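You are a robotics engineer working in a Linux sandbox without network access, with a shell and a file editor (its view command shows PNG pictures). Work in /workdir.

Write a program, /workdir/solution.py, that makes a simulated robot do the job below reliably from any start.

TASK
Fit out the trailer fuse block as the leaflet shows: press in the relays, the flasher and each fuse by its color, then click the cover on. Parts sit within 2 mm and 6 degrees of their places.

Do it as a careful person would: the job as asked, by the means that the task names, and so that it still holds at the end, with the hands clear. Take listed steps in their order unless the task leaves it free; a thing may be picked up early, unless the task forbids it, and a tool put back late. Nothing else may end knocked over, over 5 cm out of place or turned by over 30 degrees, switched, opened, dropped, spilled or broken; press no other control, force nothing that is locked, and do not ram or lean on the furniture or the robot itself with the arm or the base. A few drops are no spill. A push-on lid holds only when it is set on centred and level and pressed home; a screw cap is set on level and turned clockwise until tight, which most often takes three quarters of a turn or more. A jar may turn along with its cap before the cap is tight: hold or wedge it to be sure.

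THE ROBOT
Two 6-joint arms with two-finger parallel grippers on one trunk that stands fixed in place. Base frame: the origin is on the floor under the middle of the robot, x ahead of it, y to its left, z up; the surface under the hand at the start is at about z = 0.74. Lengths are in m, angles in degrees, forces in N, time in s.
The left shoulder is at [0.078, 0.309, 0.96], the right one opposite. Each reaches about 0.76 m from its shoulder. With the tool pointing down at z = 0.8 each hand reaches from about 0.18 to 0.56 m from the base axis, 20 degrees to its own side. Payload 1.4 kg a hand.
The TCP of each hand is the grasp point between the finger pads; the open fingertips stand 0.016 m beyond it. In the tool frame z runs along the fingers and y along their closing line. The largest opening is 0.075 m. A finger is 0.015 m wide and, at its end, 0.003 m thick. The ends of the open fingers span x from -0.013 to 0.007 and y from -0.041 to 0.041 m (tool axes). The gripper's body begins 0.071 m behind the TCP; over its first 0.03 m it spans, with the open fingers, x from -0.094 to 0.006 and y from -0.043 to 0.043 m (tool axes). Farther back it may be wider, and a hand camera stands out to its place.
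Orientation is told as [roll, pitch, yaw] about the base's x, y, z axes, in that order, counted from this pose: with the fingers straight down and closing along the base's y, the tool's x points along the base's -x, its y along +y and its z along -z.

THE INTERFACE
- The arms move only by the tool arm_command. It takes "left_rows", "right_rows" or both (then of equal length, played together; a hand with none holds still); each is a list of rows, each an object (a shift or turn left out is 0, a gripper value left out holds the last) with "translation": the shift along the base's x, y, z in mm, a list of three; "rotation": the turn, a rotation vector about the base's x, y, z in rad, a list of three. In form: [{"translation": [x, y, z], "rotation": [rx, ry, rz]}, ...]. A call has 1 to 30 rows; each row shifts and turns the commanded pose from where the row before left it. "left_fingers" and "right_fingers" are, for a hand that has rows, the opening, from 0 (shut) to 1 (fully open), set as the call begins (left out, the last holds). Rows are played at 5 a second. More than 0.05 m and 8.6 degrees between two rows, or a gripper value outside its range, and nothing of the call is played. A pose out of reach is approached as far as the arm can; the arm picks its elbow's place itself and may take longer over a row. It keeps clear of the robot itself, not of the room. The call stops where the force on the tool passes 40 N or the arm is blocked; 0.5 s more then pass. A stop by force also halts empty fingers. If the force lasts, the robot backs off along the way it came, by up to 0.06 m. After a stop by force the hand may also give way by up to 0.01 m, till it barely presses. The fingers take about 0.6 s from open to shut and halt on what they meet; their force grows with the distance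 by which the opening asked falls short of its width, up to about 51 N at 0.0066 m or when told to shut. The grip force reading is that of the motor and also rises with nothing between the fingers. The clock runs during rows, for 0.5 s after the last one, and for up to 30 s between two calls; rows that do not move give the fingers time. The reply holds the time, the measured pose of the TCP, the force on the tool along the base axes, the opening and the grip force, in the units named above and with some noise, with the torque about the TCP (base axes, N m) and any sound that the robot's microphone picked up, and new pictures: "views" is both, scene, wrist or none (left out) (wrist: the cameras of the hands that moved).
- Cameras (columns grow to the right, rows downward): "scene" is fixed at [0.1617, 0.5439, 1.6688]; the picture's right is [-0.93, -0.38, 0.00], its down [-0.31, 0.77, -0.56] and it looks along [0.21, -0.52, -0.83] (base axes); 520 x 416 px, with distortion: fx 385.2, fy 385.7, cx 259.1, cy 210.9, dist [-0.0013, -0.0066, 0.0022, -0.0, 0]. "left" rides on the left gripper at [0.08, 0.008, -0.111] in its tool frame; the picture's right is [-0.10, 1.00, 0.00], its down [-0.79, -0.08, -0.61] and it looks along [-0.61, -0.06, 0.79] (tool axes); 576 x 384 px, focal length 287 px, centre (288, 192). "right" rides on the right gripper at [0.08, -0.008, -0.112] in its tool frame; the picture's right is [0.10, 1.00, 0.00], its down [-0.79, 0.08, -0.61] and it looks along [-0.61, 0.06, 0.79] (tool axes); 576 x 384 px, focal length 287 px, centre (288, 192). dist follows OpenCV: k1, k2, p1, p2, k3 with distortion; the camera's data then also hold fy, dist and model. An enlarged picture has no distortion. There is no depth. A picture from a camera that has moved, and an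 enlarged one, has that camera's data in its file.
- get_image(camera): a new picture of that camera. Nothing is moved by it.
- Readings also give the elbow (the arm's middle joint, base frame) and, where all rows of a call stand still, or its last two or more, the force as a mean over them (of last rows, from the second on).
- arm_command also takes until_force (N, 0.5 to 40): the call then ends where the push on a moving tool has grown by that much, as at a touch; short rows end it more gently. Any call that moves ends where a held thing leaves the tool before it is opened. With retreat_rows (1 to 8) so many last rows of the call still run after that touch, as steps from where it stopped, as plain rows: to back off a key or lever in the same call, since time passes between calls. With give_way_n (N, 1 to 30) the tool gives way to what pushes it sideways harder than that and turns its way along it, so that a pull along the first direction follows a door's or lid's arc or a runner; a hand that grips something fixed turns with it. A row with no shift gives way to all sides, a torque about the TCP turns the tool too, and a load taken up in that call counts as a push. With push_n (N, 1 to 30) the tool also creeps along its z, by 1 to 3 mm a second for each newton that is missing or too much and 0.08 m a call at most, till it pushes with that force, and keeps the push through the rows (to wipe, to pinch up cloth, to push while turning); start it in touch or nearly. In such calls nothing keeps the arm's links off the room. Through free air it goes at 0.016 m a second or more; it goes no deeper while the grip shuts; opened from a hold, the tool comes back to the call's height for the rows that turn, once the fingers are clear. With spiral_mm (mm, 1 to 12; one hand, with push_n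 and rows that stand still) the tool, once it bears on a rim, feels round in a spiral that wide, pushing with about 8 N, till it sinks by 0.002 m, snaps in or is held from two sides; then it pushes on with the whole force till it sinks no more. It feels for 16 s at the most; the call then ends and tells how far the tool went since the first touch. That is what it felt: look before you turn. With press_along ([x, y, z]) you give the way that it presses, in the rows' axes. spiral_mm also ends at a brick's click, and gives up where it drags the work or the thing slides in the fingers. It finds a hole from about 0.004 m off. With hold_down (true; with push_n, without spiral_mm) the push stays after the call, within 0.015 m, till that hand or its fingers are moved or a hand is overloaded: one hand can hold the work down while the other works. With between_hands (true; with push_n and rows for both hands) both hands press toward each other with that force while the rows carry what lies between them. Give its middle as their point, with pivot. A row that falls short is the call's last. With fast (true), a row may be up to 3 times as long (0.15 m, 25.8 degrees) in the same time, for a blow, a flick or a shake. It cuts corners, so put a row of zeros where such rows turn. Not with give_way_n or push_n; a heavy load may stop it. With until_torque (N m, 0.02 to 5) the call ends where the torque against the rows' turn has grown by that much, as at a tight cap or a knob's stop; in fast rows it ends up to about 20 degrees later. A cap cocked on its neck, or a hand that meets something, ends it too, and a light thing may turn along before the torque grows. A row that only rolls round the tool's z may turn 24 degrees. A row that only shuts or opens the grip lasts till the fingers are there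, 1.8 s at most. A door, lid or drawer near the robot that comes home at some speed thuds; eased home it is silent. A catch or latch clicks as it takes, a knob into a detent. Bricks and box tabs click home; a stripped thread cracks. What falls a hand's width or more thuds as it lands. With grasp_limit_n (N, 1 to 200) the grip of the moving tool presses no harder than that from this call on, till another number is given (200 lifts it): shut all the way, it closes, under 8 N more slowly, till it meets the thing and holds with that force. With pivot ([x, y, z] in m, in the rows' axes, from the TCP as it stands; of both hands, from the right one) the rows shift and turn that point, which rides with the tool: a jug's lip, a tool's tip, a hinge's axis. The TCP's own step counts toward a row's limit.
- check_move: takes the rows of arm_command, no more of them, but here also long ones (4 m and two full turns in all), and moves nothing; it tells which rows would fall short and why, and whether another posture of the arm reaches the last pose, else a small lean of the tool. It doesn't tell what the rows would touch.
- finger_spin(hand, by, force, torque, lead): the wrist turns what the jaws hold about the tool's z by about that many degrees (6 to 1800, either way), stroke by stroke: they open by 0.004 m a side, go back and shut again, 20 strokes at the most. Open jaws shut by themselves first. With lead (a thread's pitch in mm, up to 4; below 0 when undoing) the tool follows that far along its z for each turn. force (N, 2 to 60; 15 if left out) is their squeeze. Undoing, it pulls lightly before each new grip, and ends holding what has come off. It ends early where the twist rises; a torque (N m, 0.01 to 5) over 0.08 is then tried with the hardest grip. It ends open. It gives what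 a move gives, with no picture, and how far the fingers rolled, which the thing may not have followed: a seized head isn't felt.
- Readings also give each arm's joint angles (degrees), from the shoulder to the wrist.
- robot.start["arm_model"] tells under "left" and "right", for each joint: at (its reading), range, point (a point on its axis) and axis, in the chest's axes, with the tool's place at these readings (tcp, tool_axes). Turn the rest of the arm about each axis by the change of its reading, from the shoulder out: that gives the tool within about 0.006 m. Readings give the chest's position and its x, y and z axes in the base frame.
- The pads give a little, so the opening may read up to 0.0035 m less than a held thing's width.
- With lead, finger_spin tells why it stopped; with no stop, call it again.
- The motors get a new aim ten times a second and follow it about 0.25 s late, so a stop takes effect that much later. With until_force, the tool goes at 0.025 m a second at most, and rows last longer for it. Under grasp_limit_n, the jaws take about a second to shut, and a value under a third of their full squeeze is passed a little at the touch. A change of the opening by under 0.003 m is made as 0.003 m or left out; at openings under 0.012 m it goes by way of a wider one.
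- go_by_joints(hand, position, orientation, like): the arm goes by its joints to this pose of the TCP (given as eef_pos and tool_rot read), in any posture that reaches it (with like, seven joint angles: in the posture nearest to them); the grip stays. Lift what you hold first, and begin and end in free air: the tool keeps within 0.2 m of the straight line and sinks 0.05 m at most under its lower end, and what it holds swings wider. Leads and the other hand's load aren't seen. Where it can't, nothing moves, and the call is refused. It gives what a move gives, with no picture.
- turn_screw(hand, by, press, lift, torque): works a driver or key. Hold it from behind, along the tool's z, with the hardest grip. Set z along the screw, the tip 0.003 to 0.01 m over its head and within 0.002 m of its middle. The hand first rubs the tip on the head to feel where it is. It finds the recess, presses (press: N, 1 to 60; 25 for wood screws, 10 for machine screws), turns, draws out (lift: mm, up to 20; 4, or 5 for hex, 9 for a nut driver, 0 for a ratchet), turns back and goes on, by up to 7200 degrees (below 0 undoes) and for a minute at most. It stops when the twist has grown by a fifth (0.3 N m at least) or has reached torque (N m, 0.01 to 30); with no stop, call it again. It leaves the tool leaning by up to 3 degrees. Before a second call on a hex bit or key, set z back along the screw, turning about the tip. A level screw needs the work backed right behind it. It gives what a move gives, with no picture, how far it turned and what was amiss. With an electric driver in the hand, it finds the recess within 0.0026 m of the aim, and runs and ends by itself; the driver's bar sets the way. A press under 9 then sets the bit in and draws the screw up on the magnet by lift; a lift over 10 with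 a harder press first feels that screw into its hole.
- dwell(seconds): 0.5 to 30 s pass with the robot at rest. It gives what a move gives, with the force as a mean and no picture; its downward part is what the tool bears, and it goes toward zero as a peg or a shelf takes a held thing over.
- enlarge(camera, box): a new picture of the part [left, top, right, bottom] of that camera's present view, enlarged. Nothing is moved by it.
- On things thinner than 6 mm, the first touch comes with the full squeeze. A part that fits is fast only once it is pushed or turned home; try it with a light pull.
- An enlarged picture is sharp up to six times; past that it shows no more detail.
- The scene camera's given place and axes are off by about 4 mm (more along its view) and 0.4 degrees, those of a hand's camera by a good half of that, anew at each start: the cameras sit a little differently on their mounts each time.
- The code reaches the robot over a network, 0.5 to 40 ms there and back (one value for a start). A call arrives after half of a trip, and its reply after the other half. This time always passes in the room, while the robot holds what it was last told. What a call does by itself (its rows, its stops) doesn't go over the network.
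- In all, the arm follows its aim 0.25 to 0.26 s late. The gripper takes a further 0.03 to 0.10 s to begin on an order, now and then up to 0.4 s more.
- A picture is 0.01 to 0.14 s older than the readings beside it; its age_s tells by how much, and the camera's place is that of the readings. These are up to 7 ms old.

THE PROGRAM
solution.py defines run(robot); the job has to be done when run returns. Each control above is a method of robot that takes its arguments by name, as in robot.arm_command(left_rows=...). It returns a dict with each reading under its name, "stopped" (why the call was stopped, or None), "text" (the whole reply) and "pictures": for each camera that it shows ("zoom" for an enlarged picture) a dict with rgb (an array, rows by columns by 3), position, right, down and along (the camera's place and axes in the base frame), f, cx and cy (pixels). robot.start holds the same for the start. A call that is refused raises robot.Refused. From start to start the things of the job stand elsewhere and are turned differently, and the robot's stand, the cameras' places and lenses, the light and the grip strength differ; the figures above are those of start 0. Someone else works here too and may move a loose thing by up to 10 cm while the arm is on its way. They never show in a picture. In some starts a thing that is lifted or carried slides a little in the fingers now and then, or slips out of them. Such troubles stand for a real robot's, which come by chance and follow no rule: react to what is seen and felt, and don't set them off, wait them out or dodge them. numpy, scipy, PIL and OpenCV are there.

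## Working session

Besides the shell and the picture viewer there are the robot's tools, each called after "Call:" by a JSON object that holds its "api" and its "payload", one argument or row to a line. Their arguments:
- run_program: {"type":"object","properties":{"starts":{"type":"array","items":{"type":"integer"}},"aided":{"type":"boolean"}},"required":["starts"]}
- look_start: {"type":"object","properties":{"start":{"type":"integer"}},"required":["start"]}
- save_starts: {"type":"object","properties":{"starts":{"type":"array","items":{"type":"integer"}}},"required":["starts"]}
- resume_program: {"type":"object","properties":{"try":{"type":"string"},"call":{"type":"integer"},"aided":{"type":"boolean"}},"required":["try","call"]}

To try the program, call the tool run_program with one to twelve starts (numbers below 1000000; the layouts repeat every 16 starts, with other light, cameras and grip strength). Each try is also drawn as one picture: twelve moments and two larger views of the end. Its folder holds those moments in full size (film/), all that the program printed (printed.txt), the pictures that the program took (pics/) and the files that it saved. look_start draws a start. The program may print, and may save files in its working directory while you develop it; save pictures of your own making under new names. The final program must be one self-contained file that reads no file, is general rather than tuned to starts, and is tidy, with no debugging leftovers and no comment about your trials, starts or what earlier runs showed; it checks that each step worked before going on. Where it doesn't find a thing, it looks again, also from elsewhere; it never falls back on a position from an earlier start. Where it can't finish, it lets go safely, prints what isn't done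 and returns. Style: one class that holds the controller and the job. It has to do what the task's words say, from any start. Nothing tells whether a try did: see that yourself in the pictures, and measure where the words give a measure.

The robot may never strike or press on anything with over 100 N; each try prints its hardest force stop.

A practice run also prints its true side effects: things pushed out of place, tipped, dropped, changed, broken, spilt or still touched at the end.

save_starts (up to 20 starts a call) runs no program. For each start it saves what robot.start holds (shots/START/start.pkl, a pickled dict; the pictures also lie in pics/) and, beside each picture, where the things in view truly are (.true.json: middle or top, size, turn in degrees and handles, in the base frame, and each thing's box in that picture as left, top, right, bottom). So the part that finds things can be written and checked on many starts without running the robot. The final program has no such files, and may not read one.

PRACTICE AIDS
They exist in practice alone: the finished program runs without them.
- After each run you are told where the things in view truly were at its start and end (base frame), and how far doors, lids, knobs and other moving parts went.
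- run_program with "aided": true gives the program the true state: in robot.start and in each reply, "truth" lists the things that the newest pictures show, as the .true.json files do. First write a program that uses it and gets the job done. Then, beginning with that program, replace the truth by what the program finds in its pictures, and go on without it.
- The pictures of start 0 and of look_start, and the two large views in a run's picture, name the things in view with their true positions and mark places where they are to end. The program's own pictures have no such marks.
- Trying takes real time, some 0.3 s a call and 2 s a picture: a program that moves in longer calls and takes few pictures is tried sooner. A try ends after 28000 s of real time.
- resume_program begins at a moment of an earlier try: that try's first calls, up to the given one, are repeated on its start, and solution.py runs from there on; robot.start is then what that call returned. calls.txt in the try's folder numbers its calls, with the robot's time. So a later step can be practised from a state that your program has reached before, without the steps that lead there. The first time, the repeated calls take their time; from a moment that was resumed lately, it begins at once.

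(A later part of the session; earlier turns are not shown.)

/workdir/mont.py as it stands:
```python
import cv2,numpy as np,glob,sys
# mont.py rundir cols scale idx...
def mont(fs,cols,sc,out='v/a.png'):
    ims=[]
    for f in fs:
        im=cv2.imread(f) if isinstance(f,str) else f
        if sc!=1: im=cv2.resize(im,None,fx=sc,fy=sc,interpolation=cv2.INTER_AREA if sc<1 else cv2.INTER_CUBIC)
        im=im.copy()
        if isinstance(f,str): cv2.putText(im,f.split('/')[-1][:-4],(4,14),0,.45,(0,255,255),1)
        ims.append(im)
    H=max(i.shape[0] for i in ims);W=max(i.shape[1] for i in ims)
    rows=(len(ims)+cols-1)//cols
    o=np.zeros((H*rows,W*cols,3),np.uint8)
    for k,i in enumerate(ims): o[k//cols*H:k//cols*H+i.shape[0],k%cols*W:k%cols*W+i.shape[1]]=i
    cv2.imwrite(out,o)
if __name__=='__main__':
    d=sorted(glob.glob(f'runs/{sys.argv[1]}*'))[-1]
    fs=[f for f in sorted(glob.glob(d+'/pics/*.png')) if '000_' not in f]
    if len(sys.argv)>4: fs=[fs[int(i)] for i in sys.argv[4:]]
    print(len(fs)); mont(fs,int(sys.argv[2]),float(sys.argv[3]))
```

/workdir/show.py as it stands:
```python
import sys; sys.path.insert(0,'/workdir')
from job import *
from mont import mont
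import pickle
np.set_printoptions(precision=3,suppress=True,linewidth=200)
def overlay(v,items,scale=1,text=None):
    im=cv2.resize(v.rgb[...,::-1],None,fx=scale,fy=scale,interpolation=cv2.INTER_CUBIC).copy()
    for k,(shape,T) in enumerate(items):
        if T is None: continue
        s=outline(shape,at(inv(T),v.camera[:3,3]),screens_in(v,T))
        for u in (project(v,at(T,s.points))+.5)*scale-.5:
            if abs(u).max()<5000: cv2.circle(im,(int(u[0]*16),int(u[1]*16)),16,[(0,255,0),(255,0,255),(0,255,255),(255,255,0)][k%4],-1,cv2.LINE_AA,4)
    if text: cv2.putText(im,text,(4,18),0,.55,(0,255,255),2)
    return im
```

Call:
{"api": "run_program", "payload": {
  "starts": [16,17,18,19,20,21,22,23,25,26,28,31],
  "aided": true
}}

```text
start 16: the program ran to its end; ended at 8 s after 13 calls; force stops 0; side effects: none; picture: runs/014_start16/film.png
truly, at the start (base frame, m): maxi fuse middle [0.415, -0.009, 0.763], turned -90.0 degrees; maxi fuse middle [0.48, 0.136, 0.744], turned -150.0 degrees; maxi fuse middle [0.337, -0.203, 0.744], turned 54.0 degrees; maxi fuse middle [0.366, -0.085, 0.744], turned -177.0 degrees; maxi fuse middle [0.356, 0.002, 0.744], turned -105.0 degrees; maxi fuse middle [0.415, -0.047, 0.763], turned -90.0 degrees; cube relay middle [0.573, 0.213, 0.754], turned -8.0 degrees; cube relay middle [0.535, 0.035, 0.765], turned -90.0 degrees; flasher can middle [0.621, -0.041, 0.755], turned -15.0 degrees; fuse cover middle [0.516, -0.555, 0.776], turned 70.0 degrees
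truly, at the end (base frame, m): maxi fuse middle [0.415, -0.009, 0.763], turned -90.0 degrees; maxi fuse middle [0.48, 0.136, 0.744], turned -150.0 degrees; maxi fuse middle [0.337, -0.203, 0.744], turned 54.0 degrees; maxi fuse middle [0.366, -0.085, 0.744], turned -177.0 degrees; maxi fuse middle [0.356, 0.002, 0.744], turned -105.0 degrees; maxi fuse middle [0.415, -0.047, 0.763], turned -90.0 degrees; cube relay middle [0.573, 0.213, 0.754], turned -8.0 degrees; cube relay middle [0.535, 0.035, 0.765], turned -90.0 degrees; flasher can middle [0.621, -0.041, 0.755], turned -15.0 degrees; fuse cover middle [0.516, -0.555, 0.776], turned 70.0 degrees
real 18 s

start 17: the program ran to its end; ended at 8 s after 13 calls; force stops 0; side effects: none; picture: runs/014_start17/film.png
truly, at the start (base frame, m): maxi fuse middle [0.302, 0.05, 0.744], turned -1.0 degrees; maxi fuse middle [0.301, 0.257, 0.744], turned 139.0 degrees; maxi fuse middle [0.365, 0.015, 0.763], turned -90.0 degrees; maxi fuse middle [0.285, 0.099, 0.744], turned -92.0 degrees; maxi fuse middle [0.316, 0.175, 0.744], turned -117.0 degrees; maxi fuse middle [0.311, -0.094, 0.744], turned -51.0 degrees; cube relay middle [0.529, 0.234, 0.754], turned 81.0 degrees; cube relay middle [0.415, 0.151, 0.754], turned 93.0 degrees; flasher can middle [0.389, -0.244, 0.755], turned -121.0 degrees; fuse cover middle [0.438, -0.386, 0.776], turned 10.0 degrees; fuse leaflet middle [0.703, 0.113, 0.873], turned -99.0 degrees
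truly, at the end (base frame, m): maxi fuse middle [0.302, 0.05, 0.744], turned -1.0 degrees; maxi fuse middle [0.301, 0.257, 0.744], turned 139.0 degrees; maxi fuse middle [0.365, 0.015, 0.763], turned -90.0 degrees; maxi fuse middle [0.285, 0.099, 0.744], turned -92.0 degrees; maxi fuse middle [0.316, 0.175, 0.744], turned -117.0 degrees; maxi fuse middle [0.311, -0.094, 0.744], turned -51.0 degrees; cube relay middle [0.529, 0.234, 0.754], turned 81.0 degrees; cube relay middle [0.415, 0.151, 0.754], turned 93.0 degrees; flasher can middle [0.389, -0.244, 0.755], turned -121.0 degrees; fuse cover middle [0.438, -0.386, 0.776], turned 10.0 degrees
real 18 s

start 18: the program ran to its end; ended at 6 s after 13 calls; force stops 0; side effects: none; picture: runs/014_start18/film.png
truly, at the start (base frame, m): maxi fuse middle [0.355, 0.156, 0.744], turned -69.0 degrees; maxi fuse middle [0.543, 0.328, 0.744], turned 21.0 degrees; maxi fuse middle [0.462, -0.057, 0.744], turned -60.0 degrees; maxi fuse middle [0.469, 0.188, 0.744], turned 67.0 degrees; maxi fuse middle [0.435, 0.325, 0.744], turned -9.0 degrees; maxi fuse middle [0.44, 0.015, 0.744], turned 151.0 degrees; cube relay middle [0.486, 0.245, 0.754], turned 149.0 degrees; cube relay middle [0.535, 0.185, 0.765], turned -90.0 degrees; flasher can middle [0.353, 0.084, 0.755], turned -111.0 degrees; fuse cover middle [0.478, -0.345, 0.776], turned -45.0 degrees
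truly, at the end (base frame, m): maxi fuse middle [0.355, 0.156, 0.744], turned -69.0 degrees; maxi fuse middle [0.543, 0.328, 0.744], turned 21.0 degrees; maxi fuse middle [0.462, -0.057, 0.744], turned -60.0 degrees; maxi fuse middle [0.469, 0.188, 0.744], turned 67.0 degrees; maxi fuse middle [0.435, 0.325, 0.744], turned -9.0 degrees; maxi fuse middle [0.44, 0.015, 0.744], turned 151.0 degrees; cube relay middle [0.486, 0.245, 0.754], turned 149.0 degrees; cube relay middle [0.535, 0.185, 0.765], turned -90.0 degrees; flasher can middle [0.353, 0.084, 0.755], turned -111.0 degrees; fuse cover middle [0.478, -0.345, 0.776], turned -45.0 degrees
real 19 s

start 19: the program ran to its end; ended at 8 s after 13 calls; force stops 0; side effects: none; picture: runs/014_start19/film.png
truly, at the start (base frame, m): maxi fuse middle [0.382, -0.115, 0.744], turned -8.0 degrees; maxi fuse middle [0.257, 0.098, 0.744], turned 33.0 degrees; maxi fuse middle [0.254, -0.113, 0.744], turned -154.0 degrees; maxi fuse middle [0.315, -0.021, 0.763], turned -90.0 degrees; maxi fuse middle [0.235, -0.041, 0.744], turned -65.0 degrees; maxi fuse middle [0.289, -0.264, 0.744], turned -60.0 degrees; cube relay middle [0.37, 0.074, 0.754], turned -163.0 degrees; cube relay middle [0.383, 0.012, 0.754], turned 22.0 degrees; flasher can middle [0.479, -0.034, 0.755], turned -22.0 degrees; fuse cover middle [0.364, -0.535, 0.776], turned 104.0 degrees; fuse leaflet middle [0.665, -0.033, 0.873], turned -96.0 degrees
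truly, at the end (base frame, m): maxi fuse middle [0.382, -0.115, 0.744], turned -8.0 degrees; maxi fuse middle [0.257, 0.098, 0.744], turned 33.0 degrees; maxi fuse middle [0.254, -0.113, 0.744], turned -154.0 degrees; maxi fuse middle [0.315, -0.021, 0.763], turned -90.0 degrees; maxi fuse middle [0.235, -0.041, 0.744], turned -65.0 degrees; maxi fuse middle [0.289, -0.264, 0.744], turned -60.0 degrees; cube relay middle [0.37, 0.074, 0.754], turned -163.0 degrees; cube relay middle [0.383, 0.012, 0.754], turned 22.0 degrees; flasher can middle [0.479, -0.034, 0.755], turned -22.0 degrees; fuse cover middle [0.364, -0.535, 0.776], turned 104.0 degrees
real 20 s

start 20: the program ran to its end; ended at 9 s after 13 calls; force stops 0; side effects: none; picture: runs/014_start20/film.png
truly, at the start (base frame, m): maxi fuse middle [0.373, 0.107, 0.744], turned -95.0 degrees; maxi fuse middle [0.238, 0.266, 0.744], turned -180.0 degrees; maxi fuse middle [0.255, 0.054, 0.744], turned -159.0 degrees; maxi fuse middle [0.26, 0.118, 0.744], turned -106.0 degrees; maxi fuse middle [0.373, 0.22, 0.744], turned 110.0 degrees; maxi fuse middle [0.314, -0.063, 0.744], turned -28.0 degrees; cube relay middle [0.547, 0.243, 0.754], turned 91.0 degrees; cube relay middle [0.513, 0.177, 0.754], turned -100.0 degrees; flasher can middle [0.507, 0.09, 0.755], turned 75.0 degrees; fuse cover middle [0.392, -0.409, 0.776], turned -113.0 degrees; fuse leaflet middle [0.681, 0.178, 0.873], turned -89.0 degrees
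truly, at the end (base frame, m): maxi fuse middle [0.373, 0.107, 0.744], turned -95.0 degrees; maxi fuse middle [0.238, 0.266, 0.744], turned -180.0 degrees; maxi fuse middle [0.255, 0.054, 0.744], turned -159.0 degrees; maxi fuse middle [0.26, 0.118, 0.744], turned -106.0 degrees; maxi fuse middle [0.373, 0.22, 0.744], turned 110.0 degrees; maxi fuse middle [0.314, -0.063, 0.744], turned -28.0 degrees; cube relay middle [0.547, 0.243, 0.754], turned 91.0 degrees; cube relay middle [0.513, 0.177, 0.754], turned -100.0 degrees; flasher can middle [0.507, 0.09, 0.755], turned 75.0 degrees; fuse cover middle [0.392, -0.409, 0.776], turned -113.0 degrees; scrap tray middle [0.42, -0.82, 0.754], turned -90.0 degrees
real 20 s

start 21: the program ran to its end; ended at 8 s after 13 calls; force stops 0; side effects: none; picture: runs/014_start21/film.png
truly, at the start (base frame, m): maxi fuse middle [0.289, 0.106, 0.744], turned 0.0 degrees; maxi fuse middle [0.365, 0.227, 0.744], turned -142.0 degrees; maxi fuse middle [0.384, -0.112, 0.744], turned 73.0 degrees; maxi fuse middle [0.428, 0.125, 0.744], turned -14.0 degrees; maxi fuse middle [0.305, 0.205, 0.744], turned -102.0 degrees; maxi fuse middle [0.383, 0.005, 0.763], turned -85.0 degrees; cube relay middle [0.469, 0.228, 0.754], turned -165.0 degrees; cube relay middle [0.584, 0.11, 0.754], turned -156.0 degrees; flasher can middle [0.533, 0.024, 0.755], turned -105.0 degrees; fuse cover middle [0.422, -0.45, 0.776], turned -18.0 degrees
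truly, at the end (base frame, m): maxi fuse middle [0.289, 0.106, 0.744], turned 0.0 degrees; maxi fuse middle [0.365, 0.227, 0.744], turned -142.0 degrees; maxi fuse middle [0.384, -0.112, 0.744], turned 73.0 degrees; maxi fuse middle [0.428, 0.125, 0.744], turned -14.0 degrees; maxi fuse middle [0.305, 0.205, 0.744], turned -102.0 degrees; maxi fuse middle [0.383, 0.005, 0.763], turned -85.0 degrees; cube relay middle [0.469, 0.228, 0.754], turned -165.0 degrees; cube relay middle [0.584, 0.11, 0.754], turned -156.0 degrees; flasher can middle [0.533, 0.024, 0.755], turned -105.0 degrees; fuse cover middle [0.422, -0.45, 0.776], turned -18.0 degrees
real 20 s

start 22: the program ran to its end; ended at 8 s after 13 calls; force stops 0; side effects: none; picture: runs/014_start22/film.png
truly, at the start (base frame, m): maxi fuse middle [0.256, 0.015, 0.744], turned 32.0 degrees; maxi fuse middle [0.395, 0.22, 0.744], turned -98.0 degrees; maxi fuse middle [0.346, -0.189, 0.744], turned 37.0 degrees; maxi fuse middle [0.247, -0.064, 0.744], turned 19.0 degrees; maxi fuse middle [0.357, 0.106, 0.744], turned 170.0 degrees; maxi fuse middle [0.356, -0.106, 0.744], turned -32.0 degrees; cube relay middle [0.5, 0.148, 0.754], turned 126.0 degrees; cube relay middle [0.435, 0.085, 0.765], turned -90.0 degrees; flasher can middle [0.495, 0.039, 0.755], turned 156.0 degrees; fuse cover middle [0.372, -0.413, 0.776], turned -2.0 degrees; fuse leaflet middle [0.651, 0.074, 0.873], turned -88.0 degrees
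truly, at the end (base frame, m): maxi fuse middle [0.256, 0.015, 0.744], turned 32.0 degrees; maxi fuse middle [0.395, 0.22, 0.744], turned -98.0 degrees; maxi fuse middle [0.346, -0.189, 0.744], turned 37.0 degrees; maxi fuse middle [0.247, -0.064, 0.744], turned 19.0 degrees; maxi fuse middle [0.357, 0.106, 0.744], turned 170.0 degrees; maxi fuse middle [0.356, -0.106, 0.744], turned -32.0 degrees; cube relay middle [0.5, 0.148, 0.754], turned 126.0 degrees; cube relay middle [0.435, 0.085, 0.765], turned -90.0 degrees; flasher can middle [0.495, 0.039, 0.755], turned 156.0 degrees; fuse cover middle [0.372, -0.413, 0.776], turned -2.0 degrees
real 21 s

start 23: the program ran to its end; ended at 8 s after 13 calls; force stops 0; side effects: none; picture: runs/014_start23/film.png
truly, at the start (base frame, m): maxi fuse middle [0.266, 0.131, 0.744], turned 6.0 degrees; maxi fuse middle [0.381, 0.311, 0.744], turned -103.0 degrees; maxi fuse middle [0.295, -0.032, 0.744], turned -110.0 degrees; maxi fuse middle [0.3, 0.187, 0.744], turned -44.0 degrees; maxi fuse middle [0.412, 0.057, 0.744], turned -3.0 degrees; maxi fuse middle [0.285, 0.071, 0.744], turned -166.0 degrees; cube relay middle [0.528, 0.293, 0.754], turned -135.0 degrees; cube relay middle [0.441, 0.157, 0.754], turned 134.0 degrees; flasher can middle [0.446, 0.267, 0.755], turned 70.0 degrees; fuse cover middle [0.432, -0.452, 0.776], turned 136.0 degrees
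truly, at the end (base frame, m): maxi fuse middle [0.266, 0.131, 0.744], turned 6.0 degrees; maxi fuse middle [0.381, 0.311, 0.744], turned -103.0 degrees; maxi fuse middle [0.295, -0.032, 0.744], turned -110.0 degrees; maxi fuse middle [0.3, 0.187, 0.744], turned -44.0 degrees; maxi fuse middle [0.412, 0.057, 0.744], turned -3.0 degrees; maxi fuse middle [0.285, 0.071, 0.744], turned -166.0 degrees; cube relay middle [0.528, 0.293, 0.754], turned -135.0 degrees; cube relay middle [0.441, 0.157, 0.754], turned 134.0 degrees; flasher can middle [0.446, 0.267, 0.755], turned 70.0 degrees; fuse cover middle [0.432, -0.452, 0.776], turned 136.0 degrees
real 17 s

start 25: the program ran to its end; ended at 7 s after 13 calls; force stops 0; side effects: none; picture: runs/014_start25/film.png
truly, at the start (base frame, m): maxi fuse middle [0.527, -0.13, 0.744], turned 175.0 degrees; maxi fuse middle [0.536, 0.107, 0.744], turned 149.0 degrees; maxi fuse middle [0.465, -0.135, 0.763], turned -90.0 degrees; maxi fuse middle [0.384, -0.008, 0.744], turned 159.0 degrees; maxi fuse middle [0.525, 0.039, 0.744], turned 79.0 degrees; maxi fuse middle [0.403, -0.213, 0.744], turned -63.0 degrees; cube relay middle [0.585, 0.047, 0.765], turned -90.0 degrees; cube relay middle [0.585, -0.015, 0.765], turned -90.0 degrees; flasher can middle [0.422, -0.314, 0.755], turned -129.0 degrees; fuse cover middle [0.541, -0.548, 0.776], turned 42.0 degrees
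truly, at the end (base frame, m): maxi fuse middle [0.527, -0.13, 0.744], turned 175.0 degrees; maxi fuse middle [0.536, 0.107, 0.744], turned 149.0 degrees; maxi fuse middle [0.465, -0.135, 0.763], turned -90.0 degrees; maxi fuse middle [0.384, -0.008, 0.744], turned 159.0 degrees; maxi fuse middle [0.525, 0.039, 0.744], turned 79.0 degrees; maxi fuse middle [0.403, -0.213, 0.744], turned -63.0 degrees; cube relay middle [0.585, 0.047, 0.765], turned -90.0 degrees; cube relay middle [0.585, -0.015, 0.765], turned -90.0 degrees; flasher can middle [0.422, -0.314, 0.755], turned -129.0 degrees; fuse cover middle [0.541, -0.548, 0.776], turned 42.0 degrees
real 16 s

start 26: the program ran to its end; ended at 8 s after 13 calls; force stops 0; side effects: none; picture: runs/014_start26/film.png
truly, at the start (base frame, m): maxi fuse middle [0.303, -0.017, 0.744], turned -140.0 degrees; maxi fuse middle [0.307, 0.217, 0.744], turned -37.0 degrees; maxi fuse middle [0.287, -0.152, 0.744], turned -10.0 degrees; maxi fuse middle [0.308, 0.045, 0.744], turned -44.0 degrees; maxi fuse middle [0.287, 0.139, 0.744], turned 174.0 degrees; maxi fuse middle [0.384, -0.215, 0.744], turned -39.0 degrees; cube relay middle [0.542, 0.206, 0.754], turned -21.0 degrees; cube relay middle [0.573, 0.084, 0.754], turned 7.0 degrees; flasher can middle [0.304, -0.218, 0.755], turned -5.0 degrees; fuse cover middle [0.429, -0.573, 0.776], turned -162.0 degrees
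truly, at the end (base frame, m): maxi fuse middle [0.303, -0.017, 0.744], turned -140.0 degrees; maxi fuse middle [0.307, 0.217, 0.744], turned -37.0 degrees; maxi fuse middle [0.287, -0.152, 0.744], turned -10.0 degrees; maxi fuse middle [0.308, 0.045, 0.744], turned -44.0 degrees; maxi fuse middle [0.287, 0.139, 0.744], turned 174.0 degrees; maxi fuse middle [0.384, -0.215, 0.744], turned -39.0 degrees; cube relay middle [0.542, 0.206, 0.754], turned -21.0 degrees; cube relay middle [0.573, 0.084, 0.754], turned 7.0 degrees; flasher can middle [0.304, -0.218, 0.755], turned -5.0 degrees; fuse cover middle [0.429, -0.573, 0.776], turned -162.0 degrees
real 22 s

start 28: the program ran to its end; ended at 8 s after 13 calls; force stops 0; side effects: none; picture: runs/014_start28/film.png
truly, at the start (base frame, m): maxi fuse middle [0.265, 0.091, 0.763], turned -90.0 degrees; maxi fuse middle [0.199, 0.248, 0.744], turned 85.0 degrees; maxi fuse middle [0.213, -0.059, 0.744], turned -142.0 degrees; maxi fuse middle [0.191, 0.175, 0.744], turned 125.0 degrees; maxi fuse middle [0.268, 0.32, 0.744], turned 34.0 degrees; maxi fuse middle [0.196, 0.059, 0.744], turned -35.0 degrees; cube relay middle [0.326, 0.291, 0.754], turned -120.0 degrees; cube relay middle [0.345, 0.187, 0.758], turned 138.0 degrees; flasher can middle [0.309, -0.008, 0.755], turned 86.0 degrees; fuse cover middle [0.437, -0.429, 0.776], turned -96.0 degrees; fuse leaflet middle [0.659, 0.11, 0.873], turned -93.0 degrees
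truly, at the end (base frame, m): maxi fuse middle [0.265, 0.091, 0.763], turned -90.0 degrees; maxi fuse middle [0.199, 0.248, 0.744], turned 85.0 degrees; maxi fuse middle [0.213, -0.059, 0.744], turned -142.0 degrees; maxi fuse middle [0.191, 0.175, 0.744], turned 125.0 degrees; maxi fuse middle [0.268, 0.32, 0.744], turned 34.0 degrees; maxi fuse middle [0.196, 0.059, 0.744], turned -35.0 degrees; cube relay middle [0.326, 0.291, 0.754], turned -120.0 degrees; cube relay middle [0.345, 0.187, 0.758], turned 138.0 degrees; flasher can middle [0.309, -0.008, 0.755], turned 86.0 degrees; fuse cover middle [0.437, -0.429, 0.776], turned -96.0 degrees
real 22 s

start 31: the program ran to its end; ended at 7 s after 13 calls; force stops 0; side effects: none; picture: runs/014_start31/film.png
truly, at the start (base frame, m): maxi fuse middle [0.387, -0.044, 0.744], turned 60.0 degrees; maxi fuse middle [0.412, 0.079, 0.744], turned -82.0 degrees; maxi fuse middle [0.406, -0.218, 0.744], turned -45.0 degrees; maxi fuse middle [0.516, -0.024, 0.744], turned 94.0 degrees; maxi fuse middle [0.506, 0.133, 0.744], turned 178.0 degrees; maxi fuse middle [0.512, -0.133, 0.744], turned 62.0 degrees; cube relay middle [0.555, 0.157, 0.754], turned 95.0 degrees; cube relay middle [0.585, 0.035, 0.765], turned -90.0 degrees; flasher can middle [0.475, -0.208, 0.755], turned -124.0 degrees; fuse cover middle [0.544, -0.516, 0.776], turned 154.0 degrees
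truly, at the end (base frame, m): maxi fuse middle [0.387, -0.044, 0.744], turned 60.0 degrees; maxi fuse middle [0.412, 0.079, 0.744], turned -82.0 degrees; maxi fuse middle [0.406, -0.218, 0.744], turned -45.0 degrees; maxi fuse middle [0.516, -0.024, 0.744], turned 94.0 degrees; maxi fuse middle [0.506, 0.133, 0.744], turned 178.0 degrees; maxi fuse middle [0.512, -0.133, 0.744], turned 62.0 degrees; cube relay middle [0.555, 0.157, 0.754], turned 95.0 degrees; cube relay middle [0.585, 0.035, 0.765], turned -90.0 degrees; flasher can middle [0.475, -0.208, 0.755], turned -124.0 degrees; fuse cover middle [0.544, -0.516, 0.776], turned 154.0 degrees
real 17 s
```

```bash
cd /workdir; python3 - <<'E'
from show import *
import glob
D=[pickle.load(open(f,'rb')) for f in sorted(glob.glob('runs/014_*/scene.pkl'))]
print([ (k,v if k!='rgb' else v.shape) for k,v in D[0][0][1].items()])
print([ (k,v if k!='rgb' else v.shape) for k,v in D[0][0][0].items()])
print([np.round(d[0][0]['position'],2).tolist() for d in D])
mont([d[0][0]['rgb'][...,::-1] for d in D],4,.85)
E
```

```text
[('position', array([-0.068, -1.225,  1.656])), ('right', array([ 0.92 , -0.392,  0.   ])), ('down', array([-0.236, -0.555, -0.797])), ('along', array([ 0.312,  0.734, -0.604])), ('f', 1690.3), ('cx', 390.9), ('cy', 385.5), ('age_s', 0.042), ('rgb', (417, 520, 3))]
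[('position', array([-0.068, -1.225,  1.656])), ('right', array([ 0.92 , -0.392,  0.   ])), ('down', array([-0.236, -0.555, -0.797])), ('along', array([ 0.312,  0.734, -0.604])), ('f', 563.2), ('cx', 259.1), ('cy', 210.9), ('fy', 564.0), ('dist', array([-0.001, -0.007,  0.002, -0.   ,  0.   ])), ('model', 'radial'), ('age_s', 0.022), ('rgb', (416, 520, 3))]
[[-0.07, -1.23, 1.66], [0.06, 0.81, 1.8], [-0.81, 1.38, 1.99], [-0.26, 0.53, 1.98], [-0.01, 0.68, 1.43], [-0.2, -1.45, 1.83], [0.11, -0.87, 1.4], [0.24, 0.81, 1.87], [0.17, 0.41, 1.74], [0.07, -0.93, 1.58], [-0.07, -0.29, 1.8], [0.13, 0.56, 1.62]]
```

View /workdir/v/a.png

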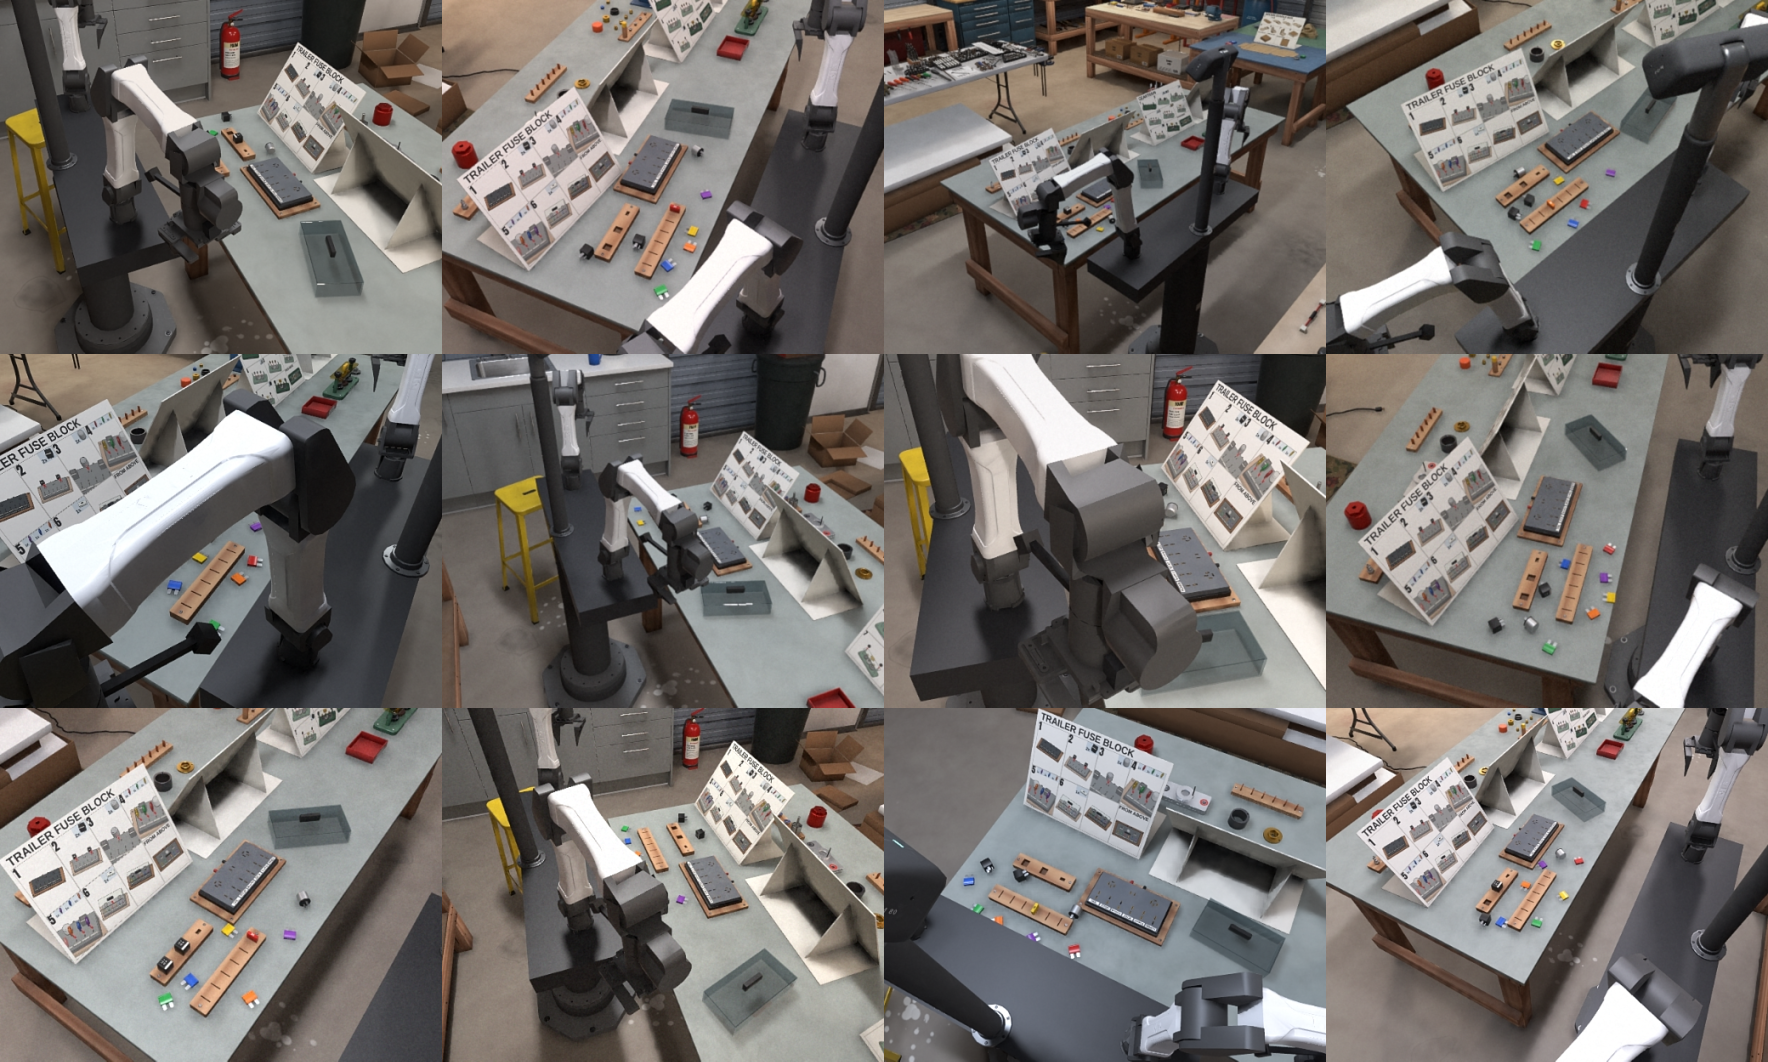

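```bash
cd /workdir; for d in runs/014_*; do echo $d $(stat -c '%w' $d/trace.txt | cut -c12-19) $(stat -c '%y' $d/views.pkl | cut -c12-19) $(stat -c '%y' $d/film.png | cut -c12-19); done
python3 - <<'E'
from show import *
V=[v for v in pickle.load(open('runs/009_start3/views.pkl','rb'))]
W=[v for v in pickle.load(open('runs/009_start14/views.pkl','rb'))]
mont([overlay(v,[]) for v in [V[0],V[1],V[11],V[13],W[0],W[11],W[13],W[15]]],4,.7)
E
```

```text
runs/014_start16 19:03:57 19:04:15 00:00:00
runs/014_start17 19:03:53 19:04:11 00:00:00
runs/014_start18 19:03:02 19:03:21 00:00:00
runs/014_start19 19:03:06 19:03:26 00:00:00
runs/014_start20 19:02:12 19:02:33 00:00:00
runs/014_start21 19:02:13 19:02:34 00:00:00
runs/014_start22 19:03:08 19:03:29 00:00:00
runs/014_start23 19:03:55 19:04:12 00:00:00
runs/014_start25 19:03:50 19:04:06 00:00:00
runs/014_start26 19:02:17 19:02:38 00:00:00
runs/014_start28 19:03:09 19:03:30 00:00:00
runs/014_start31 19:02:13 19:02:30 00:00:00
```

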